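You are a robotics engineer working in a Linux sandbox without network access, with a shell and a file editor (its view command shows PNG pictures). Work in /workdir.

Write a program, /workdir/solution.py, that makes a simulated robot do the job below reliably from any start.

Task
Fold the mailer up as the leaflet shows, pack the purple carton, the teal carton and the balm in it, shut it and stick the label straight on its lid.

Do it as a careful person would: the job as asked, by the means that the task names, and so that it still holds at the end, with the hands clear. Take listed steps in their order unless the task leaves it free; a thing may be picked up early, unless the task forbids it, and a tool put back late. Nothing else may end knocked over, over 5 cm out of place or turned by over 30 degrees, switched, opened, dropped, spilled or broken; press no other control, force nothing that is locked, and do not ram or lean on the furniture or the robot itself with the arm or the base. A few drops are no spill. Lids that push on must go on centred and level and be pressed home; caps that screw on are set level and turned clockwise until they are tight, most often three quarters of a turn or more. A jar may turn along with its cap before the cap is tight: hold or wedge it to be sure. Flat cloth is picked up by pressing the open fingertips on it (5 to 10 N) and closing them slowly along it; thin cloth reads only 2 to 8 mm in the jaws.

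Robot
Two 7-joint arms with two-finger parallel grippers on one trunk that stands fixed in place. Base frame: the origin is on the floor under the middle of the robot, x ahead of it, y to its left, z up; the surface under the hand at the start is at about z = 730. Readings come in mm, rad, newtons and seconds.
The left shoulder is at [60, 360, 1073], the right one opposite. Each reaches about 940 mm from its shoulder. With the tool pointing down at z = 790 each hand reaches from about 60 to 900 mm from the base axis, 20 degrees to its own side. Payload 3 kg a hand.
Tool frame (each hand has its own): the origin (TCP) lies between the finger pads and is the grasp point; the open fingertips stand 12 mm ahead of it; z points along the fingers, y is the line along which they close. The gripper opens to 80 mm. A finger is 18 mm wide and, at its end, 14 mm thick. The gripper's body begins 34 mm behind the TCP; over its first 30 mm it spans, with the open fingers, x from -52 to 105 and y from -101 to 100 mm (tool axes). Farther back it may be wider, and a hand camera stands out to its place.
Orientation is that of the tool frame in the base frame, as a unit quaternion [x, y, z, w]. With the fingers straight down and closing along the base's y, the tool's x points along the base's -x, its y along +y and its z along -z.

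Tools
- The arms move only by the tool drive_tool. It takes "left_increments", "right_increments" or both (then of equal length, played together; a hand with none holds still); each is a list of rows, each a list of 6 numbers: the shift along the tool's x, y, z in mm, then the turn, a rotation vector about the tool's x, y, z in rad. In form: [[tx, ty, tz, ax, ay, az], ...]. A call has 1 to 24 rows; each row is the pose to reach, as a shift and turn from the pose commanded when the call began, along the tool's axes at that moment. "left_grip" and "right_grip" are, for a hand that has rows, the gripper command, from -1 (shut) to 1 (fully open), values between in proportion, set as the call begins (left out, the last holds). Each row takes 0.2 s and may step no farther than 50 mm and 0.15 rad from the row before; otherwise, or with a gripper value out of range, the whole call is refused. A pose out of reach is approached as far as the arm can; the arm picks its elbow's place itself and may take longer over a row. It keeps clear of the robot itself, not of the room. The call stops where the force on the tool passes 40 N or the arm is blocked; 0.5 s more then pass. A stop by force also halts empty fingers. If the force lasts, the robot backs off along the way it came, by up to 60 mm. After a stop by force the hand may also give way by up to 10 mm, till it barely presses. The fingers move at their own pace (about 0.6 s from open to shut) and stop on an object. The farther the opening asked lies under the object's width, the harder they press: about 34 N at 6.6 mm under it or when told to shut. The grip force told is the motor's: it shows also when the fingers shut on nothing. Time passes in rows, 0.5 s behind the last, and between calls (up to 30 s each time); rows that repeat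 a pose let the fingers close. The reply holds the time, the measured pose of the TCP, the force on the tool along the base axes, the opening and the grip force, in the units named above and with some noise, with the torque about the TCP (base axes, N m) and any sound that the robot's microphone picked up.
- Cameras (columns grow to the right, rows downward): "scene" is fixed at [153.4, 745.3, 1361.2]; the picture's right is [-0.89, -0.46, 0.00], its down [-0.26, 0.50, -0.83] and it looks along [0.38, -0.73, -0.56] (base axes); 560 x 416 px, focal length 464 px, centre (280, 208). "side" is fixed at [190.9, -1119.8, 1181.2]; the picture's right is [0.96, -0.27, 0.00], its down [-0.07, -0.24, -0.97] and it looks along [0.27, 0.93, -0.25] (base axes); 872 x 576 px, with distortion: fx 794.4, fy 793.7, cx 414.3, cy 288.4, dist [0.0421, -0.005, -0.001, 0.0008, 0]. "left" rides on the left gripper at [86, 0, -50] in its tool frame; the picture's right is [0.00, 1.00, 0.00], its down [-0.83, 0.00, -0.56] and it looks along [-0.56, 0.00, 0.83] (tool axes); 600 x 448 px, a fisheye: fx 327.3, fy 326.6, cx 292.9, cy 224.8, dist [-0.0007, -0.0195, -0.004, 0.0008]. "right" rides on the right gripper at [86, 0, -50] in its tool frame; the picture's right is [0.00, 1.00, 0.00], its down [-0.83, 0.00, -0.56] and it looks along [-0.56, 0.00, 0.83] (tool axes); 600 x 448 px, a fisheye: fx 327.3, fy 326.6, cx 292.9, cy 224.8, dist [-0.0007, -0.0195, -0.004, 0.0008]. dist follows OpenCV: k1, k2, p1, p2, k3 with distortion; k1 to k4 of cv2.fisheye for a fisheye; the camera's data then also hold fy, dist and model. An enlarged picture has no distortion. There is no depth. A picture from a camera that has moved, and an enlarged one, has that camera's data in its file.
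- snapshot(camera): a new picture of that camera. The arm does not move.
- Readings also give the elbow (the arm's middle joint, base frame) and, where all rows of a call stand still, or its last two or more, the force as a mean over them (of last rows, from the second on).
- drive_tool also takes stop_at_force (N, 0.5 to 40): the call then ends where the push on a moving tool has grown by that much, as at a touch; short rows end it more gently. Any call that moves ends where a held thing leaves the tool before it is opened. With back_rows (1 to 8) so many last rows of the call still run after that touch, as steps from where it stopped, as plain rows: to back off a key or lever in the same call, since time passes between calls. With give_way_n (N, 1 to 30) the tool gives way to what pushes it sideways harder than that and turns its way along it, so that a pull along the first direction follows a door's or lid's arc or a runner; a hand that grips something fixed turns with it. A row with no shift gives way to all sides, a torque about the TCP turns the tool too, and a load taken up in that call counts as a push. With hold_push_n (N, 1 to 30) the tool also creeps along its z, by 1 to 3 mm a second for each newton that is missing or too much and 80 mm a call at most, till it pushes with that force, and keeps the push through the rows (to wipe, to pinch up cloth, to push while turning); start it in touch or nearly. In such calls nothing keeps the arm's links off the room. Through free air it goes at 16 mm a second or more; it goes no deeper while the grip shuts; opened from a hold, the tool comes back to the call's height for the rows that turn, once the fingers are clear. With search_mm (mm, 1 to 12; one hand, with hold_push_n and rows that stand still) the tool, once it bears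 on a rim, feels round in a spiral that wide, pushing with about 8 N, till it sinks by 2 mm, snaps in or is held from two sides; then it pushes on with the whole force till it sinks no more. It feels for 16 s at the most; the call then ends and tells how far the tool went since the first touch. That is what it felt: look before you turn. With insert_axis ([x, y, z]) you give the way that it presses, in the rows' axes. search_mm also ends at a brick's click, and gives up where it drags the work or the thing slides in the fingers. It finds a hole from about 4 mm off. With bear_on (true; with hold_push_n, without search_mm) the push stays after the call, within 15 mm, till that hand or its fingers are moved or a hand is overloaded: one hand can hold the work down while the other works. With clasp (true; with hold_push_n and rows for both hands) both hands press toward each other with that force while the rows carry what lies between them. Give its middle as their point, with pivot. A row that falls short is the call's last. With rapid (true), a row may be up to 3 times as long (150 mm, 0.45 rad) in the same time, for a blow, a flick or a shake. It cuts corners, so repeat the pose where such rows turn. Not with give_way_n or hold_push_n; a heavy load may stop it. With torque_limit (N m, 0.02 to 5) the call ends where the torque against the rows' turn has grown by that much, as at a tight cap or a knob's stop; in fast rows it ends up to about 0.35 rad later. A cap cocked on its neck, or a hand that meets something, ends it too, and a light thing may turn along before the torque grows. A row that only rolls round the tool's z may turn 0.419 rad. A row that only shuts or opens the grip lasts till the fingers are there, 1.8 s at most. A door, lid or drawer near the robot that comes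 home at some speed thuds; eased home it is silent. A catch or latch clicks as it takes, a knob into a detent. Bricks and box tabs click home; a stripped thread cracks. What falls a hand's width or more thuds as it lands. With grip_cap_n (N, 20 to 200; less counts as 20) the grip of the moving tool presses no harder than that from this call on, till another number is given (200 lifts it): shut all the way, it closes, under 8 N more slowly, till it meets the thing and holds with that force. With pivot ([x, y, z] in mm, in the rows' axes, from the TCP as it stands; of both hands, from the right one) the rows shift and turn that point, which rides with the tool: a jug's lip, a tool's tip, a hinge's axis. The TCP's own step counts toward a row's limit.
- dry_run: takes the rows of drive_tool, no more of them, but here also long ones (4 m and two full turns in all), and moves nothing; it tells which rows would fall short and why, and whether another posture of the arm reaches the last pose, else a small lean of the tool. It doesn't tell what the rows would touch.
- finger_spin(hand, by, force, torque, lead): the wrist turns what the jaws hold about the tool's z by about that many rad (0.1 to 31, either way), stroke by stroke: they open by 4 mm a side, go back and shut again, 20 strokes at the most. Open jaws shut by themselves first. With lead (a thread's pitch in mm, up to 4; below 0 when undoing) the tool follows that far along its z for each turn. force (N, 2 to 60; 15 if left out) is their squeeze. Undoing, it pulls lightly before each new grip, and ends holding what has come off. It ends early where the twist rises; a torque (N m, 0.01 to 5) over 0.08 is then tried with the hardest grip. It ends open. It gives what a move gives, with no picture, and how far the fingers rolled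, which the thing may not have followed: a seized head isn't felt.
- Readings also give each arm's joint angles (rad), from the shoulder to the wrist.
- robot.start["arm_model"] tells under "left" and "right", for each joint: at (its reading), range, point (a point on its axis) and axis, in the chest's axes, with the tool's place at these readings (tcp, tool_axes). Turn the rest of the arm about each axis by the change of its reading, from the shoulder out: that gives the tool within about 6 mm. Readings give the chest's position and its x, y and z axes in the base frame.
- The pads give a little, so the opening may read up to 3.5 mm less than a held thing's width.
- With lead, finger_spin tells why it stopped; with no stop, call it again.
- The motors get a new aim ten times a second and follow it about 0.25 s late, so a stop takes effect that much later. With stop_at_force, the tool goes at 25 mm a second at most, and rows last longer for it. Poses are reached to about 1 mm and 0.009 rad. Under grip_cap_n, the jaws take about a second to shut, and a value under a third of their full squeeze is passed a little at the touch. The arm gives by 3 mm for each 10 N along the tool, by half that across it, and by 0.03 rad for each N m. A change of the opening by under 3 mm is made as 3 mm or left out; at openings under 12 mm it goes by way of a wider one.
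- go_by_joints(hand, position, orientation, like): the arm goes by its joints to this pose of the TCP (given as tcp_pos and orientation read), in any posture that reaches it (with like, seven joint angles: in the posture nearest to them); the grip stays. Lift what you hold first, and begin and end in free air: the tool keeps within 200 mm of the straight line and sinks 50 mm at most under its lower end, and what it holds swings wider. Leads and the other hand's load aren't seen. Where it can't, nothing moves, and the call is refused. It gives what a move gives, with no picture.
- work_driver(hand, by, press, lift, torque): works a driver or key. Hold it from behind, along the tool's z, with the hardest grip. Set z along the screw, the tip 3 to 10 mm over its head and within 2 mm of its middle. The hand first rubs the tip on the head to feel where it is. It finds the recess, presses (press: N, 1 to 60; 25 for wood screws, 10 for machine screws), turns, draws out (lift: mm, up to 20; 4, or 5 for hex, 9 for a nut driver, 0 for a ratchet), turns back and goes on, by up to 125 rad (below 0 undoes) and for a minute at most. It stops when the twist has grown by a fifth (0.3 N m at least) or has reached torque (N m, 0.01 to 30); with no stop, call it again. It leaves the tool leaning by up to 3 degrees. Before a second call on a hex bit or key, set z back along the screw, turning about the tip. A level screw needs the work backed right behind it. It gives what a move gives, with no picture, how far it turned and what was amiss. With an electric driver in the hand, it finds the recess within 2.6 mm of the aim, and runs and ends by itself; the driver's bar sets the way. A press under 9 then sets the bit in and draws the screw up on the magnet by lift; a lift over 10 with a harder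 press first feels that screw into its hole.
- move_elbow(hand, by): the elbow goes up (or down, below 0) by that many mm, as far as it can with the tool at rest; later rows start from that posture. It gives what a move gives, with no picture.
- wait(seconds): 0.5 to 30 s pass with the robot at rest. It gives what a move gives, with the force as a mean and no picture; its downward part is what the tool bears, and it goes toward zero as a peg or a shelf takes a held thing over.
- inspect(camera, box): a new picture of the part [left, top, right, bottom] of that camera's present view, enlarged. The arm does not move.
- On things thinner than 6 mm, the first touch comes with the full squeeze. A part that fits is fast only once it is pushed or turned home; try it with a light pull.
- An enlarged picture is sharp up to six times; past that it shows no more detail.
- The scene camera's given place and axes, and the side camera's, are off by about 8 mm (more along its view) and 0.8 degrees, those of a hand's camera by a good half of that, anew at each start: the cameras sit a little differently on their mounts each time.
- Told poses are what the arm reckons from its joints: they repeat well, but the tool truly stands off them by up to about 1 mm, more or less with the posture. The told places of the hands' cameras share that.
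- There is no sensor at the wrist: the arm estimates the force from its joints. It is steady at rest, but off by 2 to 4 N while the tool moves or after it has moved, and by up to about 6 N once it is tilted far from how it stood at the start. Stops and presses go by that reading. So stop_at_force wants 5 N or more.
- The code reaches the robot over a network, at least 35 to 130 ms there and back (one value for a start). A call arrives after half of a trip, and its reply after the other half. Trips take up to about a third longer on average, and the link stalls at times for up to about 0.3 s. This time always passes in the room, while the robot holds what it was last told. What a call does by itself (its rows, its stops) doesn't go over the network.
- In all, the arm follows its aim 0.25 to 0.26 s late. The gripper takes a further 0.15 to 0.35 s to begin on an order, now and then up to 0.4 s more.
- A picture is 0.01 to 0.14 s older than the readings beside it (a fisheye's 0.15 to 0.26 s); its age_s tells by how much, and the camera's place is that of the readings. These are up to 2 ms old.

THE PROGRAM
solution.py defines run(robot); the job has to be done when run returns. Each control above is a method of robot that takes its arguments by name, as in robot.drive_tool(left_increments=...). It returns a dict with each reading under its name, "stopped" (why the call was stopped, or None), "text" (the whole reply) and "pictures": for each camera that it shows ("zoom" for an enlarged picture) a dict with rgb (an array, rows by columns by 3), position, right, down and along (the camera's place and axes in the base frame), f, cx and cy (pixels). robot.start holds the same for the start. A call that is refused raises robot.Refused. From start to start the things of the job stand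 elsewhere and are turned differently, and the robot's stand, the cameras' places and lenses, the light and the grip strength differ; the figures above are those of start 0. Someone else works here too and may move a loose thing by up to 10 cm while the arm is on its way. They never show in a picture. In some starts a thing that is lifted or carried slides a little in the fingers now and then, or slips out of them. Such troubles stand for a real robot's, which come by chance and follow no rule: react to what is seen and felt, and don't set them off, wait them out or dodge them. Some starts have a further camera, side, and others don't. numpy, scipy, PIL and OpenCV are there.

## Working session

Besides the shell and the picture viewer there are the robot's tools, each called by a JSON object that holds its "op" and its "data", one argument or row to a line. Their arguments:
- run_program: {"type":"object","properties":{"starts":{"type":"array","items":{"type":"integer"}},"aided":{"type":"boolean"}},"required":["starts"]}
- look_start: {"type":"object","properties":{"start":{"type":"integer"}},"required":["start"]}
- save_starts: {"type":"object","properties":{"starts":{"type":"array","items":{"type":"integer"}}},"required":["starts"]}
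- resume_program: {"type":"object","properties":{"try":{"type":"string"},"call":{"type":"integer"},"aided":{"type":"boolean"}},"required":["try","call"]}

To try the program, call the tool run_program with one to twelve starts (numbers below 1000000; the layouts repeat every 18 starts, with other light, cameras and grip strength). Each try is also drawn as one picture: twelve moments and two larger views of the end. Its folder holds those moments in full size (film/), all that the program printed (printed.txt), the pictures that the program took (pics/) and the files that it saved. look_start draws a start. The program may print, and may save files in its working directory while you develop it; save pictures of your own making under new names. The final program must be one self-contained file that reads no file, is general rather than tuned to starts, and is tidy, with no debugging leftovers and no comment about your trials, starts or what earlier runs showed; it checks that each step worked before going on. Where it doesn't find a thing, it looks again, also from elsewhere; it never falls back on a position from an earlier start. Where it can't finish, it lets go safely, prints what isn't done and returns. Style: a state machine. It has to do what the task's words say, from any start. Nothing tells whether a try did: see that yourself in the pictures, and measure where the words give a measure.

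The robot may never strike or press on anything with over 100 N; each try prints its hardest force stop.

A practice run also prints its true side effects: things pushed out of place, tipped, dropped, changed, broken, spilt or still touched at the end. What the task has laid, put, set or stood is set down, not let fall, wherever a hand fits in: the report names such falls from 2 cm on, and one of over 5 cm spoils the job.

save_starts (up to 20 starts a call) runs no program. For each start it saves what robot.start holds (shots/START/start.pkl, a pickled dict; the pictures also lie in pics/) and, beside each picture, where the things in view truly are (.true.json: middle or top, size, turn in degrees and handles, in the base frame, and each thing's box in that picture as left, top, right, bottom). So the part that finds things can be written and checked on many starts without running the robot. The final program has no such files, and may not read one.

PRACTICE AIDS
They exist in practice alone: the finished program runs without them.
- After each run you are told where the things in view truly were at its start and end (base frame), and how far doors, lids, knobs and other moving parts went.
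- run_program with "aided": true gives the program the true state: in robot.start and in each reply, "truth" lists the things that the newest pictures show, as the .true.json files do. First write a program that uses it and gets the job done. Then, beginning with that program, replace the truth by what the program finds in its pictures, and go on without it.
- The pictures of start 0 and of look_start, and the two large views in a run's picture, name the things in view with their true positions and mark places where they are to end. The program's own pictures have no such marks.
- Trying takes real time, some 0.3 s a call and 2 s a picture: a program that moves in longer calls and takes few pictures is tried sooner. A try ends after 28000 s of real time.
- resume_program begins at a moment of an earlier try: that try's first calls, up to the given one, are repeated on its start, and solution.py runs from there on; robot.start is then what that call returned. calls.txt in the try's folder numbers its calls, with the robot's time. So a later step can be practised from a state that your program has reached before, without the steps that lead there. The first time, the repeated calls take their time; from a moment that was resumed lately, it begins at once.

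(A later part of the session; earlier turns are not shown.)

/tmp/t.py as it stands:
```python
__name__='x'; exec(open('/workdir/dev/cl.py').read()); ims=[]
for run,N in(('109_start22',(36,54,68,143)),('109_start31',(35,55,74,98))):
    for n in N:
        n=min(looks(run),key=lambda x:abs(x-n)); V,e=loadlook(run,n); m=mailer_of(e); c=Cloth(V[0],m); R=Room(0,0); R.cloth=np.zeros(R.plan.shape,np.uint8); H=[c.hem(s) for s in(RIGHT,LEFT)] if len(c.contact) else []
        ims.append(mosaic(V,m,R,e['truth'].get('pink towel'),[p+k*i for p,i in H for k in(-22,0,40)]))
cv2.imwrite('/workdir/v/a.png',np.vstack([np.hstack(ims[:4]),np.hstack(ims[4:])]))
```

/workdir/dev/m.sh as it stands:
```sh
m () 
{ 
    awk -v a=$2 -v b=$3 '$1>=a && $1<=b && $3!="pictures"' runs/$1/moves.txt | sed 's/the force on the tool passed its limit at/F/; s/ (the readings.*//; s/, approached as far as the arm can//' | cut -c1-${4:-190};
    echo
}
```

```bash
cd /workdir && cat -n src/g_job.py | sed -n 1,470p
```

```text
     1	
     2	# ------------------------------------------------------------------------------------ the job
     3	
     4	TRIES = 6
     5	PEELINGS = 9
     6	AJAR = 10  # the least opening of the lid that shows in the outline of the box
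     7	
     8	
     9	class Job:
    10	    """The state machine. Each state does one step, checks it and names the state that follows."""
    11	
    12	    def __init__(self, robot):
    13	        self.robot, self.arms = robot, Arms(robot)
    14	        self.mounts, self.gains = {s: np.zeros(6) for s in HAND}, {}
    15	        self.mailer = self.room = None
    16	        self.heap = self.clearing = None  # where a cloth at the blank lay, and a place for the blank away from it
    17	        self.station = None  # where the mailer has room for the present part of the job
    18	        self.goods = make_goods()
    19	        self.unsure = []  # lists of angles that creases may have had since they were last seen
    20	        self.views = []  # the newest views of the mailer
    21	        self.slant = 0  # how the fingers hold the label
    22	        self.undone = ["folding", *(f"packing the {good.name}" for good in self.goods), "shutting", "labelling"]
    23	
    24	    def run(self, state):
    25	        visits, troubled = Counter(), False
    26	        while state:
    27	            visits[state] += 1
    28	            if visits[state] > TRIES:
    29	                self.give_up(state)
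    30	                return
    31	            try:
    32	                if troubled:
    33	                    self.recover(visits[state])
    34	                state, troubled = self.step(state), False
    35	            except Trouble as trouble:
    36	                troubled = True
    37	                print(f"{state[0]}: {trouble}")
    38	
    39	    def step(self, state):
    40	        return getattr(self, state[0])(*state[1:])
    41	
    42	    def release(self):
    43	        """Opens the fingers, unless they carry something, and takes the hands up from the work."""
    44	        arms, paths = self.arms, {}
    45	        for s in sorted(HAND, key=lambda s: -arms.pose(s)[2, 3]):
    46	            if arms.pose(s)[2, 3] < TABLE + 195:
    47	                arms.grip(s, max(52, arms.width(s) + 8))
    48	                clear = drawn_back(arms.aim[s], 50)
    49	                paths[s] = [clear, up(clear, max(0, TABLE + 200 - clear[2, 3]))]
    50	        try:
    51	            arms.move(paths, step=25)
    52	        except Trouble:
    53	            for s, path in paths.items():
    54	                try:
    55	                    arms.go(s, path[-1], step=25)
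    56	                except Trouble:
    57	                    arms.call("move_elbow", hand=HAND[s], by=300)
    58	                    arms.swing(s, self.aside(s))
    59	
    60	    def recover(self, attempt):
    61	        """Lets go, looks anew and takes a shifted mailer back; each attempt begins in another posture."""
    62	        self.release()
    63	        self.arms.usual_roll = ROLLS[(attempt - 1) // 2 % len(ROLLS)]
    64	        if self.room:
    65	            self.observe()
    66	        self.arms.usual_roll = ROLLS[0]
    67	        if self.station is not None and not self.arms.carrying and self.opening() > 120:
    68	            if not self.lies_at(self.station, 20, 8):
    69	                self.slide_box(self.station)
    70	
    71	    def put_back(self):
    72	        """Takes what a hand carries back to where it was taken."""
    73	        arms = self.arms
    74	        for s, grasp in list(arms.carrying.items()):
    75	            self.stand_by(-s)
    76	            arms.go(s, arms.over(s, up(grasp, 20)))
    77	            arms.go(s, grasp, step=10)
    78	            arms.carrying.clear()
    79	
    80	    def give_up(self, state):
    81	        for action in (self.put_back, self.release):
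    82	            try:
    83	                action()
    84	            except Trouble as trouble:
    85	                print(f"letting go: {trouble}")
    86	        print(f"Gave up at the step {state[0]}. Not done: {', '.join(self.undone)}.")
    87	
    88	    def tick_off(self, part):
    89	        self.undone = [other for other in self.undone if other != part]
    90	
    91	    @staticmethod
    92	    def require(condition, trouble):
    93	        if not condition:
    94	            raise Trouble(trouble)
    95	
    96	    # ------------------------------------------------------------------------------ looking
    97	
    98	    def pictures(self, sides=(LEFT, RIGHT)):
    99	        self.arms.rest()
   100	        hands = {s: (self.arms.pose(s), self.arms.width(s)) for s in HAND}
   101	        pictures = {s: self.robot.snapshot(camera=HAND[s])["pictures"][HAND[s]] for s in sides}
   102	        return [View(picture, s, hands, self.mounts, self.gains) for s, picture in pictures.items()]
   103	
   104	    def lookout(self, s, yaw=80, side=200, height=260):
   105	        x, y = moved(self.mailer.pose, [40, 0, 0])[:2]
   106	        return put(downward(-yaw * s), TIP, [np.clip(x, 450, 600), y + s * side, TABLE + height])
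   107	
   108	    @staticmethod
   109	    def aside(s):
   110	        return frame([480, 560 * s, TABLE + 320], downward(-50 * s))
   111	
   112	    def withdraw(self, **where):
   113	        """Takes both hands up and apart, to where they look at the mailer from its sides."""
   114	        arms, paths = self.arms, {}
   115	        for s in sorted(HAND, key=lambda s: -arms.aim[s][2, 3]):
   116	            goal = self.lookout(s, **where)
   117	            if arms.twisted(s, 1.2):
   118	                arms.go(s, arms.over(s, goal)[0])
   119	                arms.swing(s, goal)
   120	            path = arms.over(s, goal)[:-1]
   121	            paths[s] = path[1:] if arms.aim[s][2, 3] > TABLE + 190 else path
   122	        arms.move(paths, 80)
   123	        for s in HAND:
   124	            if arms.twisted(s, 0.22):
   125	                arms.swing(s, arms.aim[s])
   126	
   127	    def stand_by(self, s):
   128	        """Takes a hand out of the other's way."""
   129	        if apart(self.arms.aim[s], self.aside(s))[0] > 20:
   130	            self.arms.go(s, self.arms.over(s, self.aside(s)))
   131	
   132	    def slack(self, mailer):
   133	        """How far each crease may be from its last known angle."""
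   134	        def lifted(name):
   135	            return any(abs(mailer.angles[crease]) > 4 for crease in lineage(name))
   136	
   137	        slack = {name: 6.0 if lifted(name) else 0.7 for name in mailer.angles}
   138	        slack.update({name: 10.0 for choice in self.unsure for name in choice[0]})
   139	        return slack
   140	
   141	    def locate(self, views):
   142	        """The best fit of the mailer to some views; where it is not as expected, it is searched for."""
   143	        def refined(guess):
   144	            guess = best_folds(views, guess, self.unsure, self.room.cloth_body())
   145	            return Fit(views, guess, self.slack(guess))
   146	
   147	        fit = refined(self.mailer)
   148	        if fit.share < 0.8:
   149	            fit = max(fit, refined(search_mailer(views, self.mailer)), key=lambda f: f.share)
   150	        return fit
   151	
   152	    def observe(self):
   153	        """Finds the mailer and its folds anew, from further viewpoints if need be."""
   154	        self.views = []
   155	        for where in ({}, {"yaw": 40, "side": 170, "height": 330}, {"yaw": 110, "side": 240, "height": 240}):
   156	            self.withdraw(**where)
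   157	            self.views = self.views[-2:] + self.pictures()
   158	            fit = self.locate(self.views)
   159	            if fit.share > 0.65 and fit.doubt < 1.5:
   160	                self.mailer, self.unsure = fit.mailer, []
   161	                return
   162	        raise Trouble("the mailer is not found")
   163	
   164	    def confirm(self):
   165	        """A last look before the hands touch the mailer: it must still lie where it was seen."""
   166	        arms, known = self.arms, self.mailer.place
   167	
   168	        def unmoved(mailer, tolerance):
   169	            return np.hypot(*(mailer.place - known)[:2]) < tolerance and abs(mailer.place - known)[2] < 0.6 * tolerance
   170	
   171	        fit = Fit(self.pictures(), self.mailer, self.slack(self.mailer), reaches=(8, 5, 3, 2))
   172	        if sum(fit.expected.values()) < 25 or fit.share > 0.45 and unmoved(fit.mailer, min(5 + 2 * fit.doubt, 11)):
   173	            return
   174	        poses, widths, rolls = dict(arms.aim), dict(arms.aimed_width), {s: arms.roll(s) for s in HAND}
   175	        self.observe()
   176	        self.require(unmoved(self.mailer, 4), "the mailer has been moved")
   177	        for s in HAND:
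   178	            if abs(arms.roll(s) - rolls[s]) > 0.7:
   179	                arms.swing(s, arms.aim[s], rolls[s])
   180	        arms.both(lambda s: arms.over(s, poses[s]), widths)
   181	
   182	    def hover(self, poses, width=None, **options):
   183	        """Brings hands from above to poses near the mailer, and makes sure that it is still there."""
   184	        self.arms.move({s: self.arms.over(s, pose) for s, pose in poses.items()}, width, **options)
   185	        self.confirm()
   186	
   187	    def pinch(self, s):
   188	        self.arms.grip(s, 0)
   189	        self.require(self.arms.width(s) < 14, "the fingers do not close on the board")
   190	
   191	    def angle(self, *crease):
   192	        return self.mailer.angles[crease if len(crease) > 1 else crease[0]]
   193	
   194	    def expect(self, angles, *choices):
   195	        self.mailer = self.mailer.copy(angles=angles)
   196	        self.unsure += choices
   197	
   198	    # ------------------------------------------------------------------------------- states
   199	
   200	    def survey(self):
   201	        """Finds the blank, the table's edge and the label, and calibrates the hand cameras."""
   202	        arms, views = self.arms, []
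   203	        for x, y, yaw, lean, z in ((400, 185, 0, 14, 360), (520, 200, 80, 0, 290)):
   204	            arms.both(lambda s: frame([x, 90 + s * y, TABLE + z], downward(-yaw * s, lean)), 80)
   205	            views += self.pictures()
   206	        for s in HAND:
   207	            self.mounts[s][:] = 0
   208	        self.mailer = Fit(views, find_blank(views), calibrate=True).mailer
   209	        x, y = moved(self.mailer.pose, [40, 0, 0])[:2]
   210	        for dx, dy, yaw, z in ((-50, 150, 50, 180), (70, 210, 0, 290)):
   211	            arms.both(lambda s: frame([max(440, x + dx), min(y, 220) + s * dy, TABLE + z], downward(-yaw * s)))
   212	            views += self.pictures()
   213	        fit = Fit(views, self.mailer, calibrate=True, reaches=(10, 7, 5, 3, 3, 2, 2))
   214	        self.require(fit.share > 0.6, "the blank is not found")
   215	        edge = find_table_edge(views)
   216	        self.require(edge, "the table's edge is not found")
   217	        label = find_label(views, Plan(edge, 900, -500, 700, 4))
   218	        self.require(label is not None, "the label is not found")
   219	        self.mailer, self.room = fit.mailer, Room(edge, label)
   220	        self.room.update(views, self.mailer)
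   221	        if self.room.cloth_near(self.mailer):
   222	            self.heap = self.room.plan.points[self.room.cloth > 0].mean(0)
   223	            cloth = self.see_cloth()
   224	            if len(cloth.contact):
   225	                self.heap, self.clearing = cloth.middle, self.room.way_out(self.mailer, cloth.contact)
   226	                return ("free_blank", 0)
   227	        return ("slide_to_edge",)
   228	
   229	    def see_cloth(self):
   230	        arms = self.arms
   231	        arms.go(LEFT, arms.over(LEFT, frame([*self.heap - (40, 90), TABLE + 330], downward(0, 10))), 80)
   232	        return Cloth(*self.pictures([LEFT]), self.mailer)
   233	
   234	    def free_blank(self, attempt):
   235	        """Slides the blank away from a cloth that touches it."""
   236	        if np.hypot(*(self.mailer.place - self.clearing)[:2]) > 15:
   237	            self.drag([self.clearing])
   238	            self.observe()
   239	        return ("unhook_cloth", attempt)
   240	
   241	    def unhook_cloth(self, attempt):
   242	        """If the cloth has come along, one hand holds the blank while the other peels the hem back onto its heap."""
   243	        arms, blank, cloth = self.arms, self.mailer.pose, self.see_cloth()
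   244	        if not len(cloth.contact) or attempt == PEELINGS:
   245	            return ("replace_cloth",)
   246	        contact, path = cloth.contact.mean(0), cloth.peeling(LEFT if attempt % 3 == 2 else RIGHT)
   247	        back = unit(self.heap - contact)
   248	        for beyond, z in ((45, 100), (35, 55)):
   249	            path.append(put(path[0][:3, :3], TIP, [*self.heap + beyond * back, TABLE + z]))
   250	        u, v, _ = moved(inv(blank), [*contact - 200 * back, TABLE])
   251	        hold = touching(downward(90, 8, -15), moved(blank, [np.clip(u, -95, 230), np.clip(v, -70, 70), CARD]))
   252	        self.hover({LEFT: up(path[0], 90), RIGHT: up(hold, 90)}, {LEFT: 50, RIGHT: 0})
   253	        arms.move({LEFT: up(path[0], 25), RIGHT: up(hold, 20)}, step=12)
   254	        arms.go(LEFT, path[0], step=4, stop_at_force=18)
   255	        arms.grip(LEFT, 0)
   256	        arms.go(LEFT, path[1])
   257	        arms.press(RIGHT, hold, 9)
   258	        arms.pull(LEFT, path[2:], 8)
   259	        arms.go(RIGHT, [up(hold, 30), self.lookout(RIGHT)])
   260	        self.drop_cloth()
   261	        self.observe()
   262	        return ("free_blank", attempt + 1)
   263	
   264	    def drop_cloth(self):
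   265	        """Lets the cloth go; while it clings to a finger, the fingers shut and open again low over its heap."""
   266	        arms = self.arms
   267	        high = up(arms.aim[LEFT], TABLE + 240 - arms.aim[LEFT][2, 3])
   268	        for _ in range(TRIES):
   269	            arms.grip(LEFT, 80)
   270	            arms.go(LEFT, high, step=20)
   271	            if not self.pictures([LEFT])[0].draped(arms.pose(LEFT), arms.width(LEFT)):
   272	                return
   273	            high = frame([*self.heap, high[2, 3]], high[:3, :3])
   274	            arms.go(LEFT, [high, up(high, -120)], step=20)
   275	            arms.grip(LEFT, 0)
   276	        raise Trouble("the cloth clings to a finger")
   277	
   278	    def replace_cloth(self):
   279	        """Draws a cloth that has been dragged along back to where it lay."""
   280	        arms = self.arms
   281	        for _ in range(3):
   282	            cloth = self.see_cloth()
   283	            shift = self.heap - cloth.middle
   284	            if not cloth.patch.any() or np.linalg.norm(shift) < 30:
   285	                break
   286	            start, end = (put(downward(0), TIP, [*place, TABLE + 30])
   287	                          for place in (cloth.middle, self.heap + 10 * unit(shift)))
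   288	            arms.go(LEFT, up(start, 50), 50)
   289	            arms.go(LEFT, up(start, -24), step=6, stop_at_force=8)
   290	            arms.grip(LEFT, 0)
   291	            arms.pull(LEFT, [start, end], 14)
   292	            self.drop_cloth()
   293	        self.room.forget_under(cloth)
   294	        self.observe()
   295	        self.room.update(self.views, self.mailer)
   296	        return ("slide_to_edge",)
   297	
   298	    def slide_to_edge(self):
   299	        """Slides the blank square to the robot, with its front wall over the table's edge."""
   300	        edge = self.room.edge
   301	        for _ in range(10):
   302	            goal = self.room.best_place("front", x_range=(edge + 80, edge + 110))
   303	            x, y, yaw = self.mailer.place
   304	            overhang = edge - moved(self.mailer.pose, [-LID_HINGE, -42, 0])[0]
   305	            if abs(wrap(yaw)) < 4 and 9 < overhang < 50 and abs(x - goal[0]) < 25 and abs(y - goal[1]) < 20:
   306	                return ("fold_front",)
   307	            self.drag(self.room.route(self.mailer.place, goal)[1:6])
   308	            self.observe()
   309	            self.room.update(self.views, self.mailer)
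   310	        raise Trouble("the blank does not follow the fingers")
   311	
   312	    def drag(self, places):
   313	        arms, start = self.arms, self.mailer.place
   314	        across = spin((0, 0, 1), -start[2] - wrap(places[-1][2] - start[2]) / 2)
   315	
   316	        def hand(s, place, z):
   317	            return on_table(*place) @ frame([30, 0, 0], across) @ touching(downward(-90 * s, 8), [0, s * 130, z])
   318	
   319	        self.hover({s: hand(s, start, 90) for s in HAND}, 0)
   320	        arms.both(lambda s: hand(s, start, 10), step=12)
   321	        arms.both(lambda s: hand(s, start, -2), step=3)
   322	        arms.both(lambda s: [hand(s, place, -2) for place in places], step=8, turn=0.03)
   323	        self.mailer = self.mailer.copy(places[-1])
   324	        arms.both(lambda s: hand(s, places[-1], 60))
   325	
   326	    def fold_front(self):
   327	        """One hand holds the blank down; a finger of the other lifts the front wall and overbends it."""
   328	        if self.angle("front") > 76:
   329	            return ("make_room", "lid", "fold_wings")
   330	        if self.angle("front") < 12 and moved(self.mailer.pose, [-LID_HINGE, -42, 0])[0] > self.room.edge - 6:
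   331	            return ("slide_to_edge",)
   332	        arms, box, gap, start = self.arms, self.mailer.pose, 56, max(0, self.angle("front") - 5)
   333	        hold = box @ touching(downward(-90, -5, 22), [39, 55, 2], 80)
   334	
   335	        def lift(a, bite=0.0):
   336	            depth, radius = (7, 62.5 - bite) if a <= 78 else (0, np.interp(a, [78, 110], [55.5, 46]))
   337	            place = [-HALF_DEPTH - radius * cos(a) - 1.5 * sin(a), -42, 1.5 + radius * sin(a) - 1.5 * cos(a)]
   338	            return box @ put(downward(90, -12, -15), [0, gap / 2, 12 - depth], place)
   339	
   340	        self.hover({LEFT: up(hold, 80), RIGHT: up(lift(start, -8), 80)}, {LEFT: 80, RIGHT: gap})
   341	        arms.move({LEFT: up(hold, 8), RIGHT: up(lift(start, -8), 20)})
   342	        arms.press(LEFT, hold, 8)
   343	        self.expect({"front": 85}, sweep_of("front", 0, 100))
   344	        arms.go(RIGHT, [lift(start, bite) for bite in (-8, 0, 3)], step=8)
   345	        angles = [a for a in (5, 10, 15, 20, 30, 40, 50, 60, 70, 78, 90, 100, 110, 120, 130, 152) if a > start]
   346	        arms.go(RIGHT, [lift(a, np.interp(a, [15, 45], [3, 0])) for a in angles], step=8)
   347	        arms.wait(6)
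   348	        arms.go(RIGHT, [lift(a) for a in (137, 122, 107, 92)] + [lift(70, -6)], step=14)
   349	        arms.both(lambda s: up(arms.aim[s], 90))
   350	        self.observe()
   351	        self.require(self.angle("front") > 76, "the front wall does not stand")
   352	        return ("make_room", "lid", "fold_wings")
   353	
   354	    def make_room(self, part, *then):
   355	        """Takes the mailer to where the next part of the job has room."""
   356	        for _ in range(3):
   357	            self.station = self.room.best_place(part)
   358	            if self.lies_at(self.station, 9, 3):
   359	                break
   360	            self.slide_box(self.station)
   361	        return then
   362	
   363	    def lies_at(self, place, distance, angle):
   364	        off = self.mailer.place - place
   365	        return np.abs(off[:2]).max() < distance and abs(wrap(off[2])) < angle
   366	
   367	    def slide_box(self, goal):
   368	        """Slides the mailer by its front wall."""
   369	        arms, box, pinch = self.arms, self.mailer.pose, front_pinch(RIGHT, -32, self.angle("front"), z=40)
   370	        watch = self.lookout(LEFT, side=220 + max(0, goal[1] - box[1, 3]))
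   371	        self.hover({LEFT: watch, RIGHT: up(box @ pinch, 70)}, {RIGHT: 44}, grip_cap_n=200)
   372	        arms.go(RIGHT, box @ pinch, step=15)
   373	        self.pinch(RIGHT)
   374	        arms.go(RIGHT, on_table(*goal) @ pinch, step=10, turn=0.04)
   375	        self.mailer, self.station = self.mailer.copy(goal), goal
   376	        arms.let_go(RIGHT)
   377	        self.observe()
   378	        self.room.update(self.views, self.mailer)
   379	
   380	    def fold_wings(self):
   381	        """Both hands squeeze the lid's wings up by their edges, then push them over."""
   382	        arms, box, u, length, gap = self.arms, self.mailer.pose, 198, 54, 60
   383	
   384	        def least():
   385	            return min(self.angle("wing", s) for s in HAND)
   386	
   387	        def edge(s, a, bite):
   388	            place = [u, s * (WING_HINGE + (length - bite) * cos(a) + 1.5 * sin(a)), (length - bite) * sin(a) + 0.5]
   389	            return box @ put(downward(0, 0, s * 4), [0, s * gap / 2, 12], place)
   390	
   391	        def push(s, a, radius, lower=12.0):
   392	            v, z = WING_HINGE + radius * cos(a) + 1.5 * sin(a), 1.5 + radius * sin(a) - 1.5 * cos(a) - lower
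   393	            return box @ put(downward(-90 * s, 0, s * max(0, a - 90) * 0.2), [-9, 0, 12], [u, s * v, max(1, z)])
   394	
   395	        if least() > 80:
   396	            return ("fold_back",)
   397	        if least() < 6:
   398	            self.hover({s: up(edge(s, 0, -6), 60) for s in HAND}, gap)
   399	            arms.both(lambda s: up(edge(s, 0, -6), 6))
   400	            self.expect({("wing", s): 10 for s in HAND}, *(sweep_of(("wing", s), 0, 30) for s in HAND))
   401	            arms.both(lambda s: [edge(s, 0, -6), edge(s, 0, 6.5)], step=4)
   402	            arms.both(lambda s: [edge(s, a, 6.5) for a in (8, 16, 24, 31)], step=5)
   403	            arms.both(lambda s: [edge(s, 20, 1), edge(s, 12, -8), up(edge(s, 12, -8), 35)], step=12)
   404	            self.observe()
   405	            self.require(least() >= 6, "a wing does not rise")
   406	            box = self.mailer.pose
   407	        self.hover({s: up(push(s, 0, length + 6), 60) for s in HAND}, 0)
   408	        arms.both(lambda s: up(push(s, 0, length + 6), 8))
   409	        arms.both(lambda s: push(s, 0, length + 6), step=4)
   410	        self.expect({("wing", s): 96 for s in HAND}, *(sweep_of(("wing", s), 0, 120, 12) for s in HAND))
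   411	        rising = [(a, length - bite) for a, bite in ((5, 1), (15, 2), (30, 2), (45, 1), (60, 0), (75, 0))]
   412	        falling = [(a, 42, 0) for a in (90, 100, 110, 120, 130, 140, 150, 158, 162, 165, 167, 169)]
   413	        arms.both(lambda s: [push(s, *p) for p in rising + falling], step=8)
   414	        arms.wait(2)
   415	        arms.both(lambda s: [push(s, a, 42, 0) for a in range(160, 79, -20)] + [up(push(s, 80, 42, 0), 40)], step=16)
   416	        self.observe()
   417	        self.require(least() > 80, "a wing does not stand")
   418	        return ("fold_back",)
   419	
   420	    def fold_back(self):
   421	        """Breaks the back wall's creases with a grip close to them, then overbends them with the hands apart."""
   422	        if self.angle("back") < 6:
   423	            self.carry_lid(25, 26, (8, 16, 24, 32, 40, 50, 60, 72), 2, (45, 20))
   424	            self.require(self.angle("back") >= 6, "the back wall does not rise")
   425	        if self.angle("back") < 58:
   426	            self.carry_lid(-27, 52, (16, 24, 32, 40, 50, 65, 80, 100, 115, 128, 140, 150), 7, (130, 110, 90))
   427	        self.require(self.angle("back") >= 58, "the back wall does not stand")
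   428	        return ("make_room", "sides", "fold_ears", RIGHT)
   429	
   430	    def carry_lid(self, hold_at, grip_at, forth, seconds, back):
   431	        """One hand holds the base down; the other carries the level lid over it by a wing, and back.
   432	
   433	        The wing's edge bears on the hand's body, which keeps it from turning in the fingers.
   434	        """
   435	        arms, box = self.arms, self.mailer.pose
   436	        start, slope = self.angle("back"), self.angle("back") + self.angle("lid")
   437	        hold = box @ touching(downward(0, -6, 3.5), [hold_at, 11, CARD], 80)
   438	
   439	        def wing(wall, lid_slope=0.0):
   440	            grip = put(downward(0, 24), TIP, [LID_HINGE + grip_at, WING_HINGE, 22 - grip_at / 17])
   441	            return box @ lid_frame(wall, lid_slope) @ grip
   442	
   443	        self.hover({LEFT: up(wing(start, slope), 80), RIGHT: up(hold, 100)}, {LEFT: 40, RIGHT: 80})
   444	        arms.move({LEFT: wing(start, slope), RIGHT: up(hold, 10)}, step=15)
   445	        self.pinch(LEFT)
   446	        arms.press(RIGHT, hold, 9)
   447	        self.expect({"back": 0.8 * back[-1], "lid": -back[-1], ("wing", LEFT): 90}, back_shapes())
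   448	        arms.go(LEFT, [wing(a) for a in forth if a > start], step=5)
   449	        arms.wait(seconds)
   450	        arms.go(LEFT, [wing(a) for a in back], step=10)
   451	        arms.let_go(LEFT)
   452	        arms.go(RIGHT, up(hold, 110))
   453	        self.observe()
   454	
   455	    def fold_ears(self, s):
   456	        """One hand holds the far side flap down while the other twists both ears of a side in."""
   457	        def standing_out():
   458	            return [end for end in (FRONT, BACK) if self.angle("ear", s, end) < 72]
   459	
   460	        if standing_out():
   461	            arms = self.arms
   462	            hold = self.mailer.pose @ touching(downward(90 * s, 8, s * 15), [0, -s * 195, CARD])
   463	            self.hover({-s: up(hold, 90)}, 0)
   464	            arms.go(-s, up(hold, 12))
   465	            arms.press(-s, hold, 8)
   466	            for end in standing_out():
   467	                self.twist_ear(s, end)
   468	            arms.go(-s, up(hold, 110))
   469	            self.observe()
   470	            self.require(not standing_out(), "an ear still stands out")
```

```bash
cd /workdir && . dev/m.sh; m 142_start1075 200 232 200; ls runs/142_start1075 | head -80; cat dev/shots.py
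```

```text
201 280 slide_box 371  L[47 220 260] F[0 1 1] w80.1 R[-65 -32 110] F[1 0 2] w43.8
205 283 slide_box 372  R[-65 -32 40] F[0 0 0] w43.8
206 284 slide_box 373  R[-65 -32 40] F[0 0 0] w2.8
207 286 slide_box 374  R[-14 -37 40] F[-2 1 2] w2.8
208 287 slide_box 376  R[-65 -32 40] F[0 -1 1] w29.7
209 288 slide_box 376  R[-68 -32 120] F[0 0 0] w29.7
210 291 withdraw 122  L[39 200 260] F[0 2 2] w80.1 R[40 -200 260] F[-1 -1 0] w79.4
214 297 fold_wings 398  L[198 117 62] F[3 1 0] w59.8 R[198 -117 62] F[-1 0 0] w59.5
218 299 fold_wings 399  L[198 118 8] F[-1 2 0] w59.8 R[198 -117 9] F[1 0 2] w59.5
219 301 fold_wings 401  L[198 109 3] F[-1 10 3] w60.9 R[200 -107 8] F[-2 -5 10] w60.2
220 303 fold_wings 402  L[198 99 26] F[1 2 -2] w59.8 R[198 -98 27] F[1 -1 -1] w59.5
221 305 fold_wings 403  L[198 119 50] F[2 2 1] w59.8 R[198 -118 51] F[-1 0 0] w59.5
222 309 withdraw 122  L[41 200 259] F[2 1 2] w80.1 R[39 -200 260] F[1 0 1] w79.4
223 310 withdraw 125  L[42 200 260] F[1 3 1] w80.1 q[-0.1, -0.25, 0.11, 2.53, 0.03, 0.85, -1.41]
229 313 withdraw 122  L[41 201 261] F[1 1 2] w80.1 R[39 -200 260] F[-2 -1 0] w79.4

calls.txt
film
film.png
log.txt
look_100.pkl
look_108.pkl
look_111.pkl
look_115.pkl
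look_119.pkl
look_12.pkl
look_156.pkl
look_16.pkl
look_160.pkl
look_163.pkl
look_166.pkl
look_170.pkl
look_174.pkl
look_182.pkl
look_186.pkl
look_19.pkl
look_200.pkl
look_204.pkl
look_213.pkl
look_217.pkl
look_226.pkl
look_23.pkl
look_232.pkl
look_236.pkl
look_244.pkl
look_252.pkl
look_256.pkl
look_264.pkl
look_271.pkl
look_275.pkl
look_284.pkl
look_288.pkl
look_296.pkl
look_300.pkl
look_309.pkl
look_317.pkl
look_32.pkl
look_321.pkl
look_332.pkl
look_336.pkl
look_345.pkl
look_35.pkl
look_353.pkl
look_357.pkl
look_367.pkl
look_371.pkl
look_380.pkl
look_39.pkl
look_4.pkl
look_55.pkl
look_60.pkl
look_63.pkl
look_67.pkl
look_8.pkl
look_92.pkl
look_96.pkl
moves.txt
pics
printed.txt
solution.py
state_0.pkl
state_108.pkl
state_160.pkl
state_163.pkl
state_170.pkl
state_182.pkl
state_19.pkl
state_200.pkl
state_213.pkl
state_232.pkl
state_252.pkl
state_284.pkl
state_32.pkl
state_332.pkl
state_367.pkl
state_382.pkl
"shots.py run:call,call ... : montage of pictures by call number"
exec(open('/workdir/dev/t.py').read())
ims=[];L=[];cols=3;k=1
for spec in sys.argv[1:]:
    if spec[0]=='c': cols=int(spec[1:]); continue
    if spec[0]=='k': k=float(spec[1:]); continue
    run,ns=spec.split(':'); P=picmap(run)
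    for n in ns.split(','):
        if int(n) not in P: continue
        im=cv2.imread(P[int(n)])
        if 'side' in P[int(n)]: im=im[20:468,130:730]
        ims.append(im); L.append(f'{run[4:]} {n}')
mont(ims,cols,'v/a.png',k,L)
```

```bash
cd /workdir && . dev/m.sh; m 142_start1075 232 384 200; python dev/shots.py 142_start1075:215,216,217,224,225,226,227,228 c3 k0.9
```

```text
233 319 fold_wings 398  L[199 117 63] F[2 -1 1] w59.8 R[198 -116 62] F[0 -1 1] w59.5
237 322 fold_wings 399  L[198 117 8] F[1 1 1] w59.8 R[198 -117 9] F[-1 -1 0] w59.5
238 323 fold_wings 401  L[199 111 3] F[2 14 1] w61.2 R[200 -109 8] F[-3 -11 12] w60.9
239 326 fold_wings 402  L[199 98 27] F[1 2 1] w59.8 R[198 -98 27] F[-1 0 0] w59.5
240 328 fold_wings 403  L[198 119 50] F[1 0 0] w59.8 R[198 -118 50] F[-1 1 0] w59.5
241 332 withdraw 122  L[42 200 260] F[1 2 1] w80.1 R[40 -200 260] F[0 0 1] w79.4
247 336 withdraw 122  L[40 200 260] F[2 3 0] w80.1 R[40 -200 260] F[0 0 1] w79.4
248 337 withdraw 125  L[40 201 260] F[0 2 1] w80.1 q[-0.35, -0.27, 0.38, 2.54, 0.13, 0.86, -1.46]
249 338 withdraw 125  R[40 -200 260] F[0 -1 -1] w79.4 q[0.32, 0.02, 0.29, 2.23, -0.01, 0.89, -0.78]
253 344 fold_wings 398  L[198 117 62] F[1 1 -1] w59.8 R[198 -117 62] F[0 0 0] w59.5
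257 346 fold_wings 399  L[198 118 9] F[0 3 1] w59.8 R[198 -117 10] F[-1 1 3] w59.5
258 348 fold_wings 401  L[198 110 3] F[2 13 2] w61.2 R[200 -109 8] F[-4 -12 12] w60.9
259 350 fold_wings 402  L[201 102 29] F[5 10 -1] w60.9 R[198 -98 27] F[1 0 -1] w59.5
260 352 fold_wings 403  L[198 118 50] F[1 3 0] w59.8 R[198 -118 50] F[0 -1 0] w59.5
261 356 withdraw 122  L[40 200 260] F[1 2 1] w80.1 R[40 -200 260] F[-1 0 1] w79.4
267 358 withdraw 122  L[38 200 260] F[2 3 0] w80.1 R[41 -200 260] F[0 0 1] w79.4
268 360 withdraw 125  R[41 -200 260] F[0 0 1] w79.4 q[0.3, 0.02, 0.31, 2.24, -0.01, 0.88, -0.79]
272 364 slide_box 371  L[39 242 260] F[1 1 1] w80.1 R[-65 -32 110] F[2 1 0] w43.8
276 367 slide_box 372  R[-65 -32 41] F[-2 -2 0] w43.8
277 369 slide_box 373  R[-65 -32 41] F[-1 -1 1] w2.8
278 370 slide_box 374  R[-58 -10 40] F[1 -1 -1] w2.8
279 371 slide_box 376  R[-65 -32 40] F[1 -1 -1] w29.7
280 372 slide_box 376  R[-68 -32 120] F[1 -1 0] w29.7
281 374 withdraw 122  L[41 200 260] F[1 3 1] w80.1 R[40 -200 261] F[0 1 2] w80.1
285 380 fold_wings 398  L[198 118 62] F[0 3 1] w59.8 R[199 -116 62] F[-1 -1 0] w59.8
289 383 fold_wings 399  L[198 117 9] F[1 1 2] w59.8 R[198 -117 10] F[0 -1 2] w59.8
290 384 fold_wings 401  L[199 111 3] F[1 15 4] w61.2 R[199 -109 3] F[-2 -10 3] w61.2
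291 387 fold_wings 402  L[198 104 28] F[0 13 3] w61.2 R[200 -104 27] F[1 -12 3] w61.2
292 388 fold_wings 403  L[198 118 50] F[1 1 0] w59.8 R[198 -118 50] F[-1 0 -1] w59.8
293 392 withdraw 122  L[40 200 260] F[1 0 1] w80.1 R[41 -200 260] F[-1 0 0] w80.1
297 397 fold_wings 407  L[198 156 61] F[2 -1 0] w0.0 R[198 -156 61] F[0 -1 1] w0.0
301 400 fold_wings 408  L[198 156 9] F[2 0 2] w0.0 R[198 -156 9] F[-1 0 2] w0.0
302 401 fold_wings 409  L[198 156 2] F[1 3 2] w0.0 R[198 -156 6] F[-6 -3 11] w0.0
303 406 fold_wings 413  L[198 55 8] F[0 2 2] w0.0 R[198 -55 9] F[1 0 0] w0.0
304 409 fold_wings 414 
305 411 fold_wings 415  L[198 105 82] F[1 2 0] w0.0 R[198 -105 83] F[0 -1 -1] w0.0
306 414 withdraw 122  L[41 200 260] F[0 1 3] w79.4 R[40 -200 260] F[0 -1 0] w79.8
312 418 withdraw 122  L[68 198 259] F[0 2 2] w79.4 R[13 -198 261] F[-2 0 0] w79.8
313 420 withdraw 125  L[67 198 260] F[1 1 2] w79.4 q[0.04, -0.28, -0.17, 2.56, -0.06, 0.86, -1.48]
314 422 withdraw 125  R[13 -198 260] F[0 0 0] w79.8 q[0.95, 0.13, -0.23, 2.09, 0.04, 0.93, -0.7]
318 426 slide_box 371  L[70 218 260] F[0 2 1] w79.4 R[-66 -32 110] F[1 -2 -1] w43.8
322 429 slide_box 372  R[-66 -31 40] F[-1 -1 0] w43.8
323 431 slide_box 373  R[-66 -31 40] F[-1 -1 0] w2.8
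324 433 slide_box 374  R[-57 -76 40] F[0 0 0] w2.8
325 434 slide_box 376  R[-65 -32 40] F[-2 0 1] w29.7
326 435 slide_box 376  R[-69 -32 120] F[0 0 -1] w29.7
327 437 withdraw 122  L[39 200 260] F[1 2 2] w79.4 R[41 -200 261] F[-1 -1 0] w79.4
328 438 withdraw 125  L[40 201 260] F[0 2 2] w79.4 q[-0.07, -0.23, 0.07, 2.52, 0.02, 0.86, -1.41]
329 440 withdraw 125  R[40 -200 260] F[0 -1 0] w79.4 q[0.48, 0.07, 0.15, 2.17, -0.01, 0.9, -0.76]
333 445 fold_wings 407  L[198 156 60] F[0 2 1] w0.0 R[198 -156 61] F[0 0 1] w0.0
337 448 fold_wings 408  L[198 156 9] F[0 2 0] w0.0 R[198 -156 10] F[0 -2 0] w0.0
338 449 fold_wings 409  L[198 156 2] F[2 1 5] w0.0 R[198 -156 6] F[-6 -4 12] w0.0
339 454 fold_wings 413  L[198 56 9] F[2 3 5] w0.0 R[198 -54 8] F[-1 0 0] w0.0
340 457 fold_wings 414 
341 459 fold_wings 415  L[198 105 82] F[2 2 0] w0.0 R[198 -105 83] F[0 -1 -1] w0.0
342 462 withdraw 122  L[40 200 260] F[0 1 0] w79.8 R[40 -199 261] F[0 1 1] w79.8
348 464 withdraw 122  L[12 198 260] F[1 2 2] w79.8 R[68 -198 261] F[-1 0 1] w79.8
349 466 withdraw 125  L[12 197 260] F[0 1 2] w79.8 q[0.24, -0.26, -0.19, 2.54, -0.07, 0.85, -1.3]
350 467 withdraw 125  R[67 -197 260] F[0 -1 2] w79.8 q[0.46, 0.02, 0.14, 2.24, -0.0, 0.89, -0.79]
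354 472 slide_box 371  L[7 234 260] F[2 2 1] w79.8 R[-66 -32 110] F[0 -1 0] w43.8
358 475 slide_box 372  R[-66 -31 39] F[0 0 -1] w43.8
359 476 slide_box 373  R[-66 -31 40] F[0 1 -1] w2.8
360 478 slide_box 374  R[-56 -24 40] F[1 -1 0] w2.8
361 479 slide_box 376  R[-66 -32 40] F[0 -1 -1] w29.7
362 480 slide_box 376  R[-70 -32 120] F[0 0 1] w29.7
363 482 withdraw 122  L[40 200 260] F[0 3 2] w79.8 R[40 -200 261] F[0 0 0] w80.1
364 484 withdraw 125  L[40 200 260] F[0 0 1] w79.8 q[-0.08, -0.23, 0.08, 2.52, 0.02, 0.85, -1.41]
368 489 fold_wings 407  L[198 156 61] F[2 2 1] w0.0 R[198 -155 60] F[-1 1 0] w0.0
372 492 fold_wings 408  L[198 156 9] F[0 2 2] w0.0 R[198 -155 9] F[0 -1 -1] w0.0
373 493 fold_wings 409  L[197 156 1] F[2 2 2] w0.0 R[198 -155 6] F[-5 -3 10] w0.0
374 498 fold_wings 413  L[199 55 10] F[1 4 4] w0.0 R[198 -55 9] F[2 -1 0] w0.0
375 500 fold_wings 414 
376 503 fold_wings 415  L[198 105 83] F[-1 2 1] w0.0 R[198 -104 83] F[-1 -1 -1] w0.0
377 505 withdraw 122  L[39 200 260] F[1 1 0] w80.1 R[40 -200 259] F[-1 -1 -1] w79.8
```

View /workdir/v/a.png

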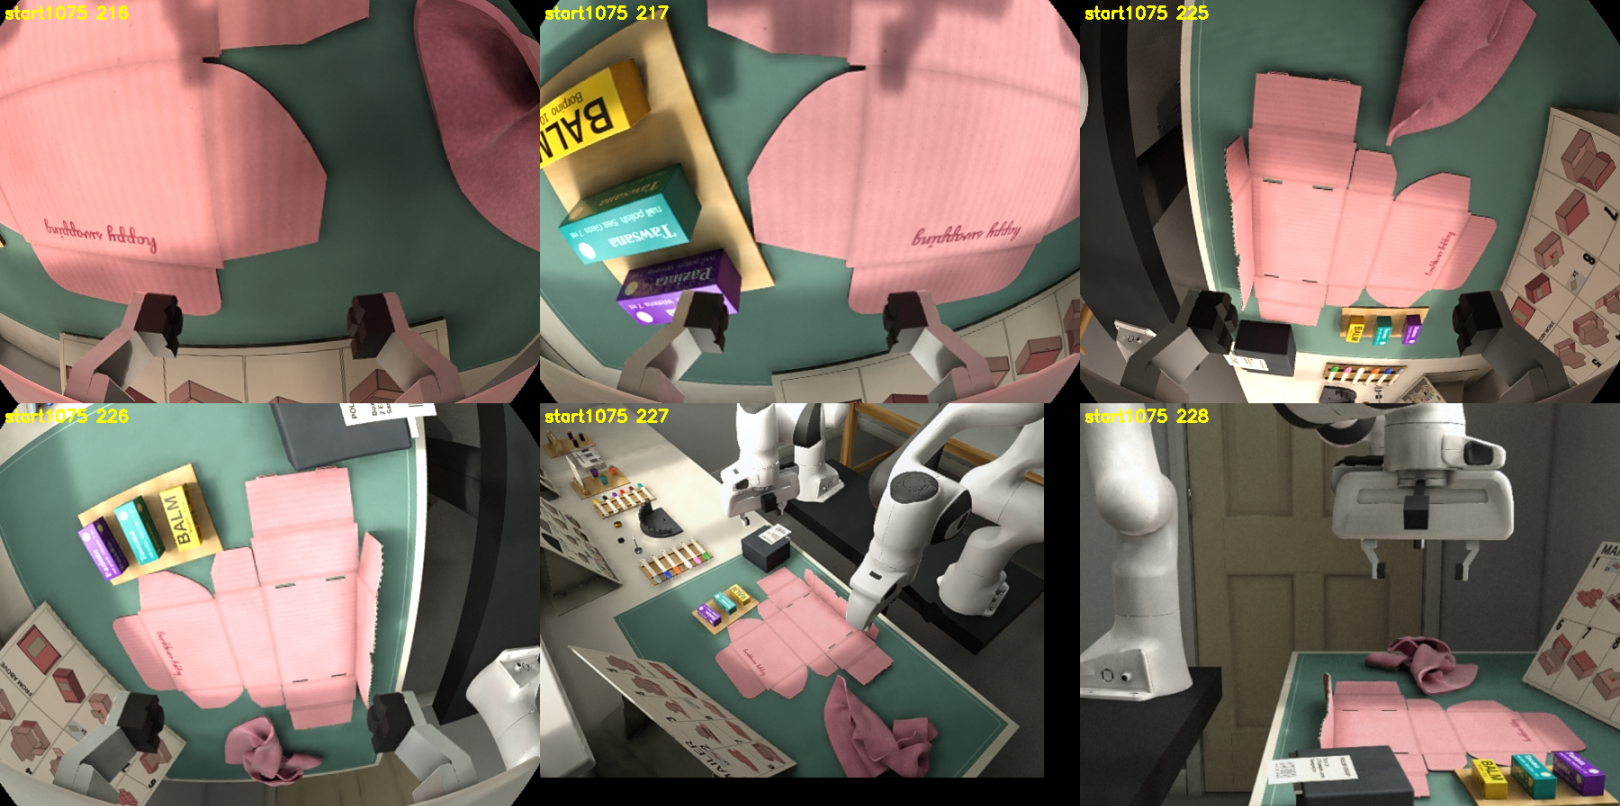

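```bash
cd /workdir && cat -n src/d_room.py; cat dev/c283.py
```

```text
     1	
     2	# ---------------------------------------------------------------------------- finding work space
     3	
     4	SHELF = 185.0  # what overhangs the table must end before the robot's own shelf
     5	NEAREST = 345.0  # a hand that points down comes no closer to the robot
     6	CLOTH_AREA = 100.0 ** 2  # the least that a cloth covers
     7	FOLDS = 25.0  # mean height of a crumpled cloth
     8	BLANK = [panel.outline for panel in PANELS.values()]
     9	
    10	# For each part of the job: the table that the mailer needs, where fingertips reach down to the table
    11	# beside it, what the hands sweep at a low height, and where the arms reach it best.
    12	SPACE = {
    13	    "front": (BLANK, [], [rectangle(-130, 190, -170, 190)], (470, 135)),
    14	    "lid": (BLANK, [rectangle(183, 213, 141, 168), rectangle(183, 213, -168, -141)],
    15	            [rectangle(95, 300, -190, 190), rectangle(180, 220, -268, 268)], (470, 125)),
    16	    "sides": ([rectangle(-63, 63, -232, 232), rectangle(-63, 252, -92, 92)], [],
    17	              [rectangle(-105, 105, -248, 248), rectangle(100, 190, -180, 180)], (478, 125)),
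    18	    "shutting": ([rectangle(-65, 240, -100, 100), rectangle(240, 290, 0, 80)], [],
    19	                 [rectangle(-195, 240, -130, 100), rectangle(60, 235, -230, -100)], (460, 115)),
    20	}
    21	
    22	
    23	def grown(mask, cells):
    24	    change = cv2.dilate if cells > 0 else cv2.erode
    25	    return change(mask.astype(np.uint8), np.ones((2 * abs(cells) + 1,) * 2, np.uint8))
    26	
    27	
    28	def opened(mask, cells):
    29	    return cv2.morphologyEx(mask.astype(np.uint8), cv2.MORPH_OPEN, np.ones((cells, cells), np.uint8))
    30	
    31	
    32	class Cloth:
    33	    """A cloth of the board's colour beside the flat blank: its middle, and where it meets the blank's rim."""
    34	
    35	    def __init__(self, view, blank):
    36	        self.plan, self.blank = Plan(150, 900, -150, 750, 3), blank
    37	        self.patch = self.largest_patch(view, TABLE + CARD)
    38	        shade = self.plan.from_above([view], TABLE + FOLDS, lambda _: view.tone[..., 0])
    39	        folds = np.hypot(*np.gradient(shade)) * grown(self.largest_patch(view, TABLE + FOLDS), -2)
    40	        self.middle = np.tensordot(folds, self.plan.points) / (folds.sum() + 1e-9)
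    41	        rim, outward = (np.vstack([getattr(panel, part) for panel in PANELS.values()]) for part in ("rim", "outward"))
    42	        beyond = [moved(blank.pose, at_height(rim + distance * outward, 0))[:, :2] for distance in (0, 7, 14)]
    43	        touched = self.plan.read(self.patch, beyond[1:]).min(0) > 0.5
    44	        self.contact, self.outward = beyond[0][touched], (beyond[1] - beyond[0])[touched]
    45	
    46	    def largest_patch(self, view, z):
    47	        pink = self.plan.from_above([view], z, lambda _: (view.chroma > PINK) * (1 - view.silhouette(self.blank)))
    48	        _, labels, stats, _ = cv2.connectedComponentsWithStats(opened(pink > 0.5, 3))
    49	        largest = labels == 1 + np.argmax([*stats[1:, cv2.CC_STAT_AREA], CLOTH_AREA / self.plan.cell ** 2])
    50	        return grown(grown(largest, 4), -4).astype(np.float32)
    51	
    52	    def hem(self, side):
    53	        """The nearest point of the hem on one side of the contact with room for the fingers, and the way inward."""
    54	        plan, contact = self.plan, self.contact.mean(0)
    55	        border = self.patch > grown(self.patch, -1)
    56	        inward = np.dstack(np.gradient(cv2.GaussianBlur(self.patch, (0, 0), 2)))[border]
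    57	        inward /= np.linalg.norm(inward, axis=1, keepdims=True) + 1e-9
    58	        points, gap = plan.points[border], plan.gap(plan.under(self.blank))
    59	        room = np.min([plan.read(gap, points + depth * inward) for depth in (-22, 0, 20, 40)], 0)
    60	        across = (points - contact) @ ((self.middle - contact)[::-1] * (-side, side))
    61	        best = np.argmin(np.linalg.norm(points - contact, axis=1) + 1000 * ((room < 13) | (across < 0)))
    62	        return points[best], inward[best]
    63	
    64	    def peeling(self, side):
    65	        """Poses that pinch the hem beside the contact and peel it up along the rim."""
    66	        point, inward = self.hem(side)
    67	        nearest = np.argsort(np.linalg.norm(self.contact - point, axis=1))[:3]
    68	        along = heading(bearing(self.outward[nearest].sum(0)) + 90)
    69	        along *= np.sign(along @ inward)
    70	        places = [[*point + 7 * inward + distance * along, TABLE + z]
    71	                  for distance, z in ((0, 0), (0, 10), (8, 26), (25, 38), (60, 48), (130, 55))]
    72	        return [put(downward(bearing(inward) % 180 - 90), TIP, [max(x, NEAREST), y, z]) for x, y, z in places]
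    73	
    74	
    75	class Room:
    76	    """A map of what stands around the mailer."""
    77	
    78	    def __init__(self, edge, label):
    79	        self.edge, self.label = edge, label
    80	        self.plan = Plan(60, 1100, -450, 750, 5)
    81	        self.mat, self.lain, self.pink = np.zeros((3, *self.plan.shape), bool)
    82	        self.cloth = self.things = self.tall_things = None
    83	
    84	    def update(self, views, mailer):
    85	        """Free is where the mat has been seen, where the mailer has lain, and before the table's edge."""
    86	        plan, x = self.plan, self.plan.points[..., 0]
    87	        green, seen = plan.tally(views, TABLE, lambda view: view.chroma < GREEN)
    88	        pink, _ = plan.tally(views, TABLE, lambda view: view.chroma > 2 * PINK)
    89	        self.mat |= green >= np.clip(seen - 1, 1, 2)
    90	        covered = grown(plan.under(mailer), 1) > 0
    91	        self.lain |= covered
    92	        self.pink = np.where(seen > 0, (pink > 0.6 * seen) & ~covered, self.pink)
    93	        taken = opened(~self.mat & ~self.lain & (x > self.edge + 25), 4)
    94	        self.cloth = np.zeros(plan.shape, np.uint8)
    95	        for contour in cv2.findContours(opened(taken * self.pink, 5), cv2.RETR_EXTERNAL, cv2.CHAIN_APPROX_SIMPLE)[0]:
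    96	            if cv2.contourArea(contour) * plan.cell ** 2 > CLOTH_AREA:
    97	                cv2.fillConvexPoly(self.cloth, cv2.convexHull(contour), 1)
    98	        feeder = plan.paint([moved(on_table(*self.label), at_height(FEEDER, 0))])
    99	        self.things = self.nearness(taken | self.cloth | feeder | (x < SHELF))
   100	        self.tall_things = self.nearness(feeder | grown(self.cloth, -4))
   101	
   102	    def forget_under(self, cloth):
   103	        """What a cloth covers now is no longer free."""
   104	        bare = cloth.plan.read(cloth.patch, self.plan.points) < 0.5
   105	        self.mat, self.lain = self.mat & bare, self.lain & bare
   106	
   107	    def distance(self, point):
   108	        return np.linalg.norm(self.plan.points - point[:2], axis=2)
   109	
   110	    def nearness(self, taken):
   111	        return np.exp(-self.plan.gap(taken) / 8) + np.minimum(self.plan.gap(1 - taken), 50) / 5
   112	
   113	    def crowding(self, shape, yaw):
   114	        """For each place of a shape, how much it comes near or into other things."""
   115	        return self.plan.sweep(self.things, self.plan.stamp(shape, yaw), outside=10)
   116	
   117	    def cheapest(self, cost, yaw):
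   118	        return np.array([*self.plan.points[np.unravel_index(cost.argmin(), cost.shape)], yaw])
   119	
   120	    def best_place(self, part, x_range=(0, np.inf)):
   121	        """A place, square to the robot, with room for a part of the job and near to where the arms work best."""
   122	        table, tips, hands, wish = SPACE[part]
   123	        x, y = np.moveaxis(self.plan.points, 2, 0)
   124	        cost = self.crowding(table, 0) + self.plan.sweep(self.tall_things, self.plan.stamp(hands, 0))
   125	        cost += 4 * sum(self.crowding([tip], 0) for tip in tips)
   126	        cost += ((x - wish[0]) / 8) ** 2 + ((y - wish[1]) / 22) ** 2
   127	        cost[(x < x_range[0]) | (x > x_range[1])] = np.inf
   128	        return self.cheapest(cost, 0.0)
   129	
   130	    def cloth_body(self):
   131	        """Points that span the cloth."""
   132	        return np.vstack([self.plan.level(TABLE + z)[grown(self.cloth, cells) > 0] for z, cells in ((0, 2), (50, -4))])
   133	
   134	    def cloth_near(self, blank):
   135	        return (self.cloth * (self.plan.gap(self.plan.under(blank)) < 30)).any()
   136	
   137	    def way_out(self, blank, contact):
   138	        """A place for the blank that is clear of the points at which something touches it."""
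   139	        yaw = blank.place[2]
   140	        touched = np.min([self.distance(point) for point in contact], 0) < 45
   141	        covered = self.plan.sweep(self.nearness(touched.astype(np.uint8)), self.plan.stamp(BLANK, yaw))
   142	        cost = self.crowding(BLANK, yaw) + 0.3 * covered + 0.3 * self.distance(blank.place)
   143	        cost[self.plan.points[..., 0] < self.edge + 100] = np.inf
   144	        return self.cheapest(cost, yaw)
   145	
   146	    def route(self, start, goal):
   147	        """Places that take the flat blank to a goal: first into the clear, then turning bit by bit."""
   148	        turn = wrap(goal[2] - start[2])
   149	        steps = math.ceil(abs(turn) / 9)
   150	        places = [np.array([*start[:2], goal[2] - turn])]
   151	        for k in range(steps if steps > 1 else 0):
   152	            yaw = goal[2] - turn * (1 - k / steps)
   153	            here = places[-1]
   154	            swung = here[:2] + 50 * (heading(here[2]) - heading(yaw))
   155	            cost = self.crowding(BLANK, yaw) + 0.5 * self.distance(swung) + 0.3 * self.distance(goal)
   156	            places.append(self.cheapest(cost, yaw))
   157	        return places + [goal]
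   158	
exec(open('/workdir/dev/t.py').read())
ims=[];L=[]
for run in sys.argv[1:]:
    V,fit,R=rawsurvey(run)
    print(run,fit.mailer.place,fit.share,R.edge,R.cloth.sum()*25,R.cloth_near(fit.mailer))
    plan=R.plan
    pink,seen=plan.tally(V,TABLE,lambda view:view.chroma>2*PINK)
    ch,_=plan.tally(V,TABLE,lambda view:view.chroma)
    im=np.dstack([R.cloth*255,R.mat*120+R.lain*60,R.pink*255]).astype(np.uint8)
    ims+=[cv2.resize(im,None,fx=2,fy=2,interpolation=0),cv2.resize(cv2.applyColorMap(np.clip(ch/np.maximum(seen,1)*1000,0,255).astype(np.uint8),cv2.COLORMAP_JET),None,fx=2,fy=2,interpolation=0)];L+=[run,'']
mont(ims,2,'v/a.png',1,L)
```

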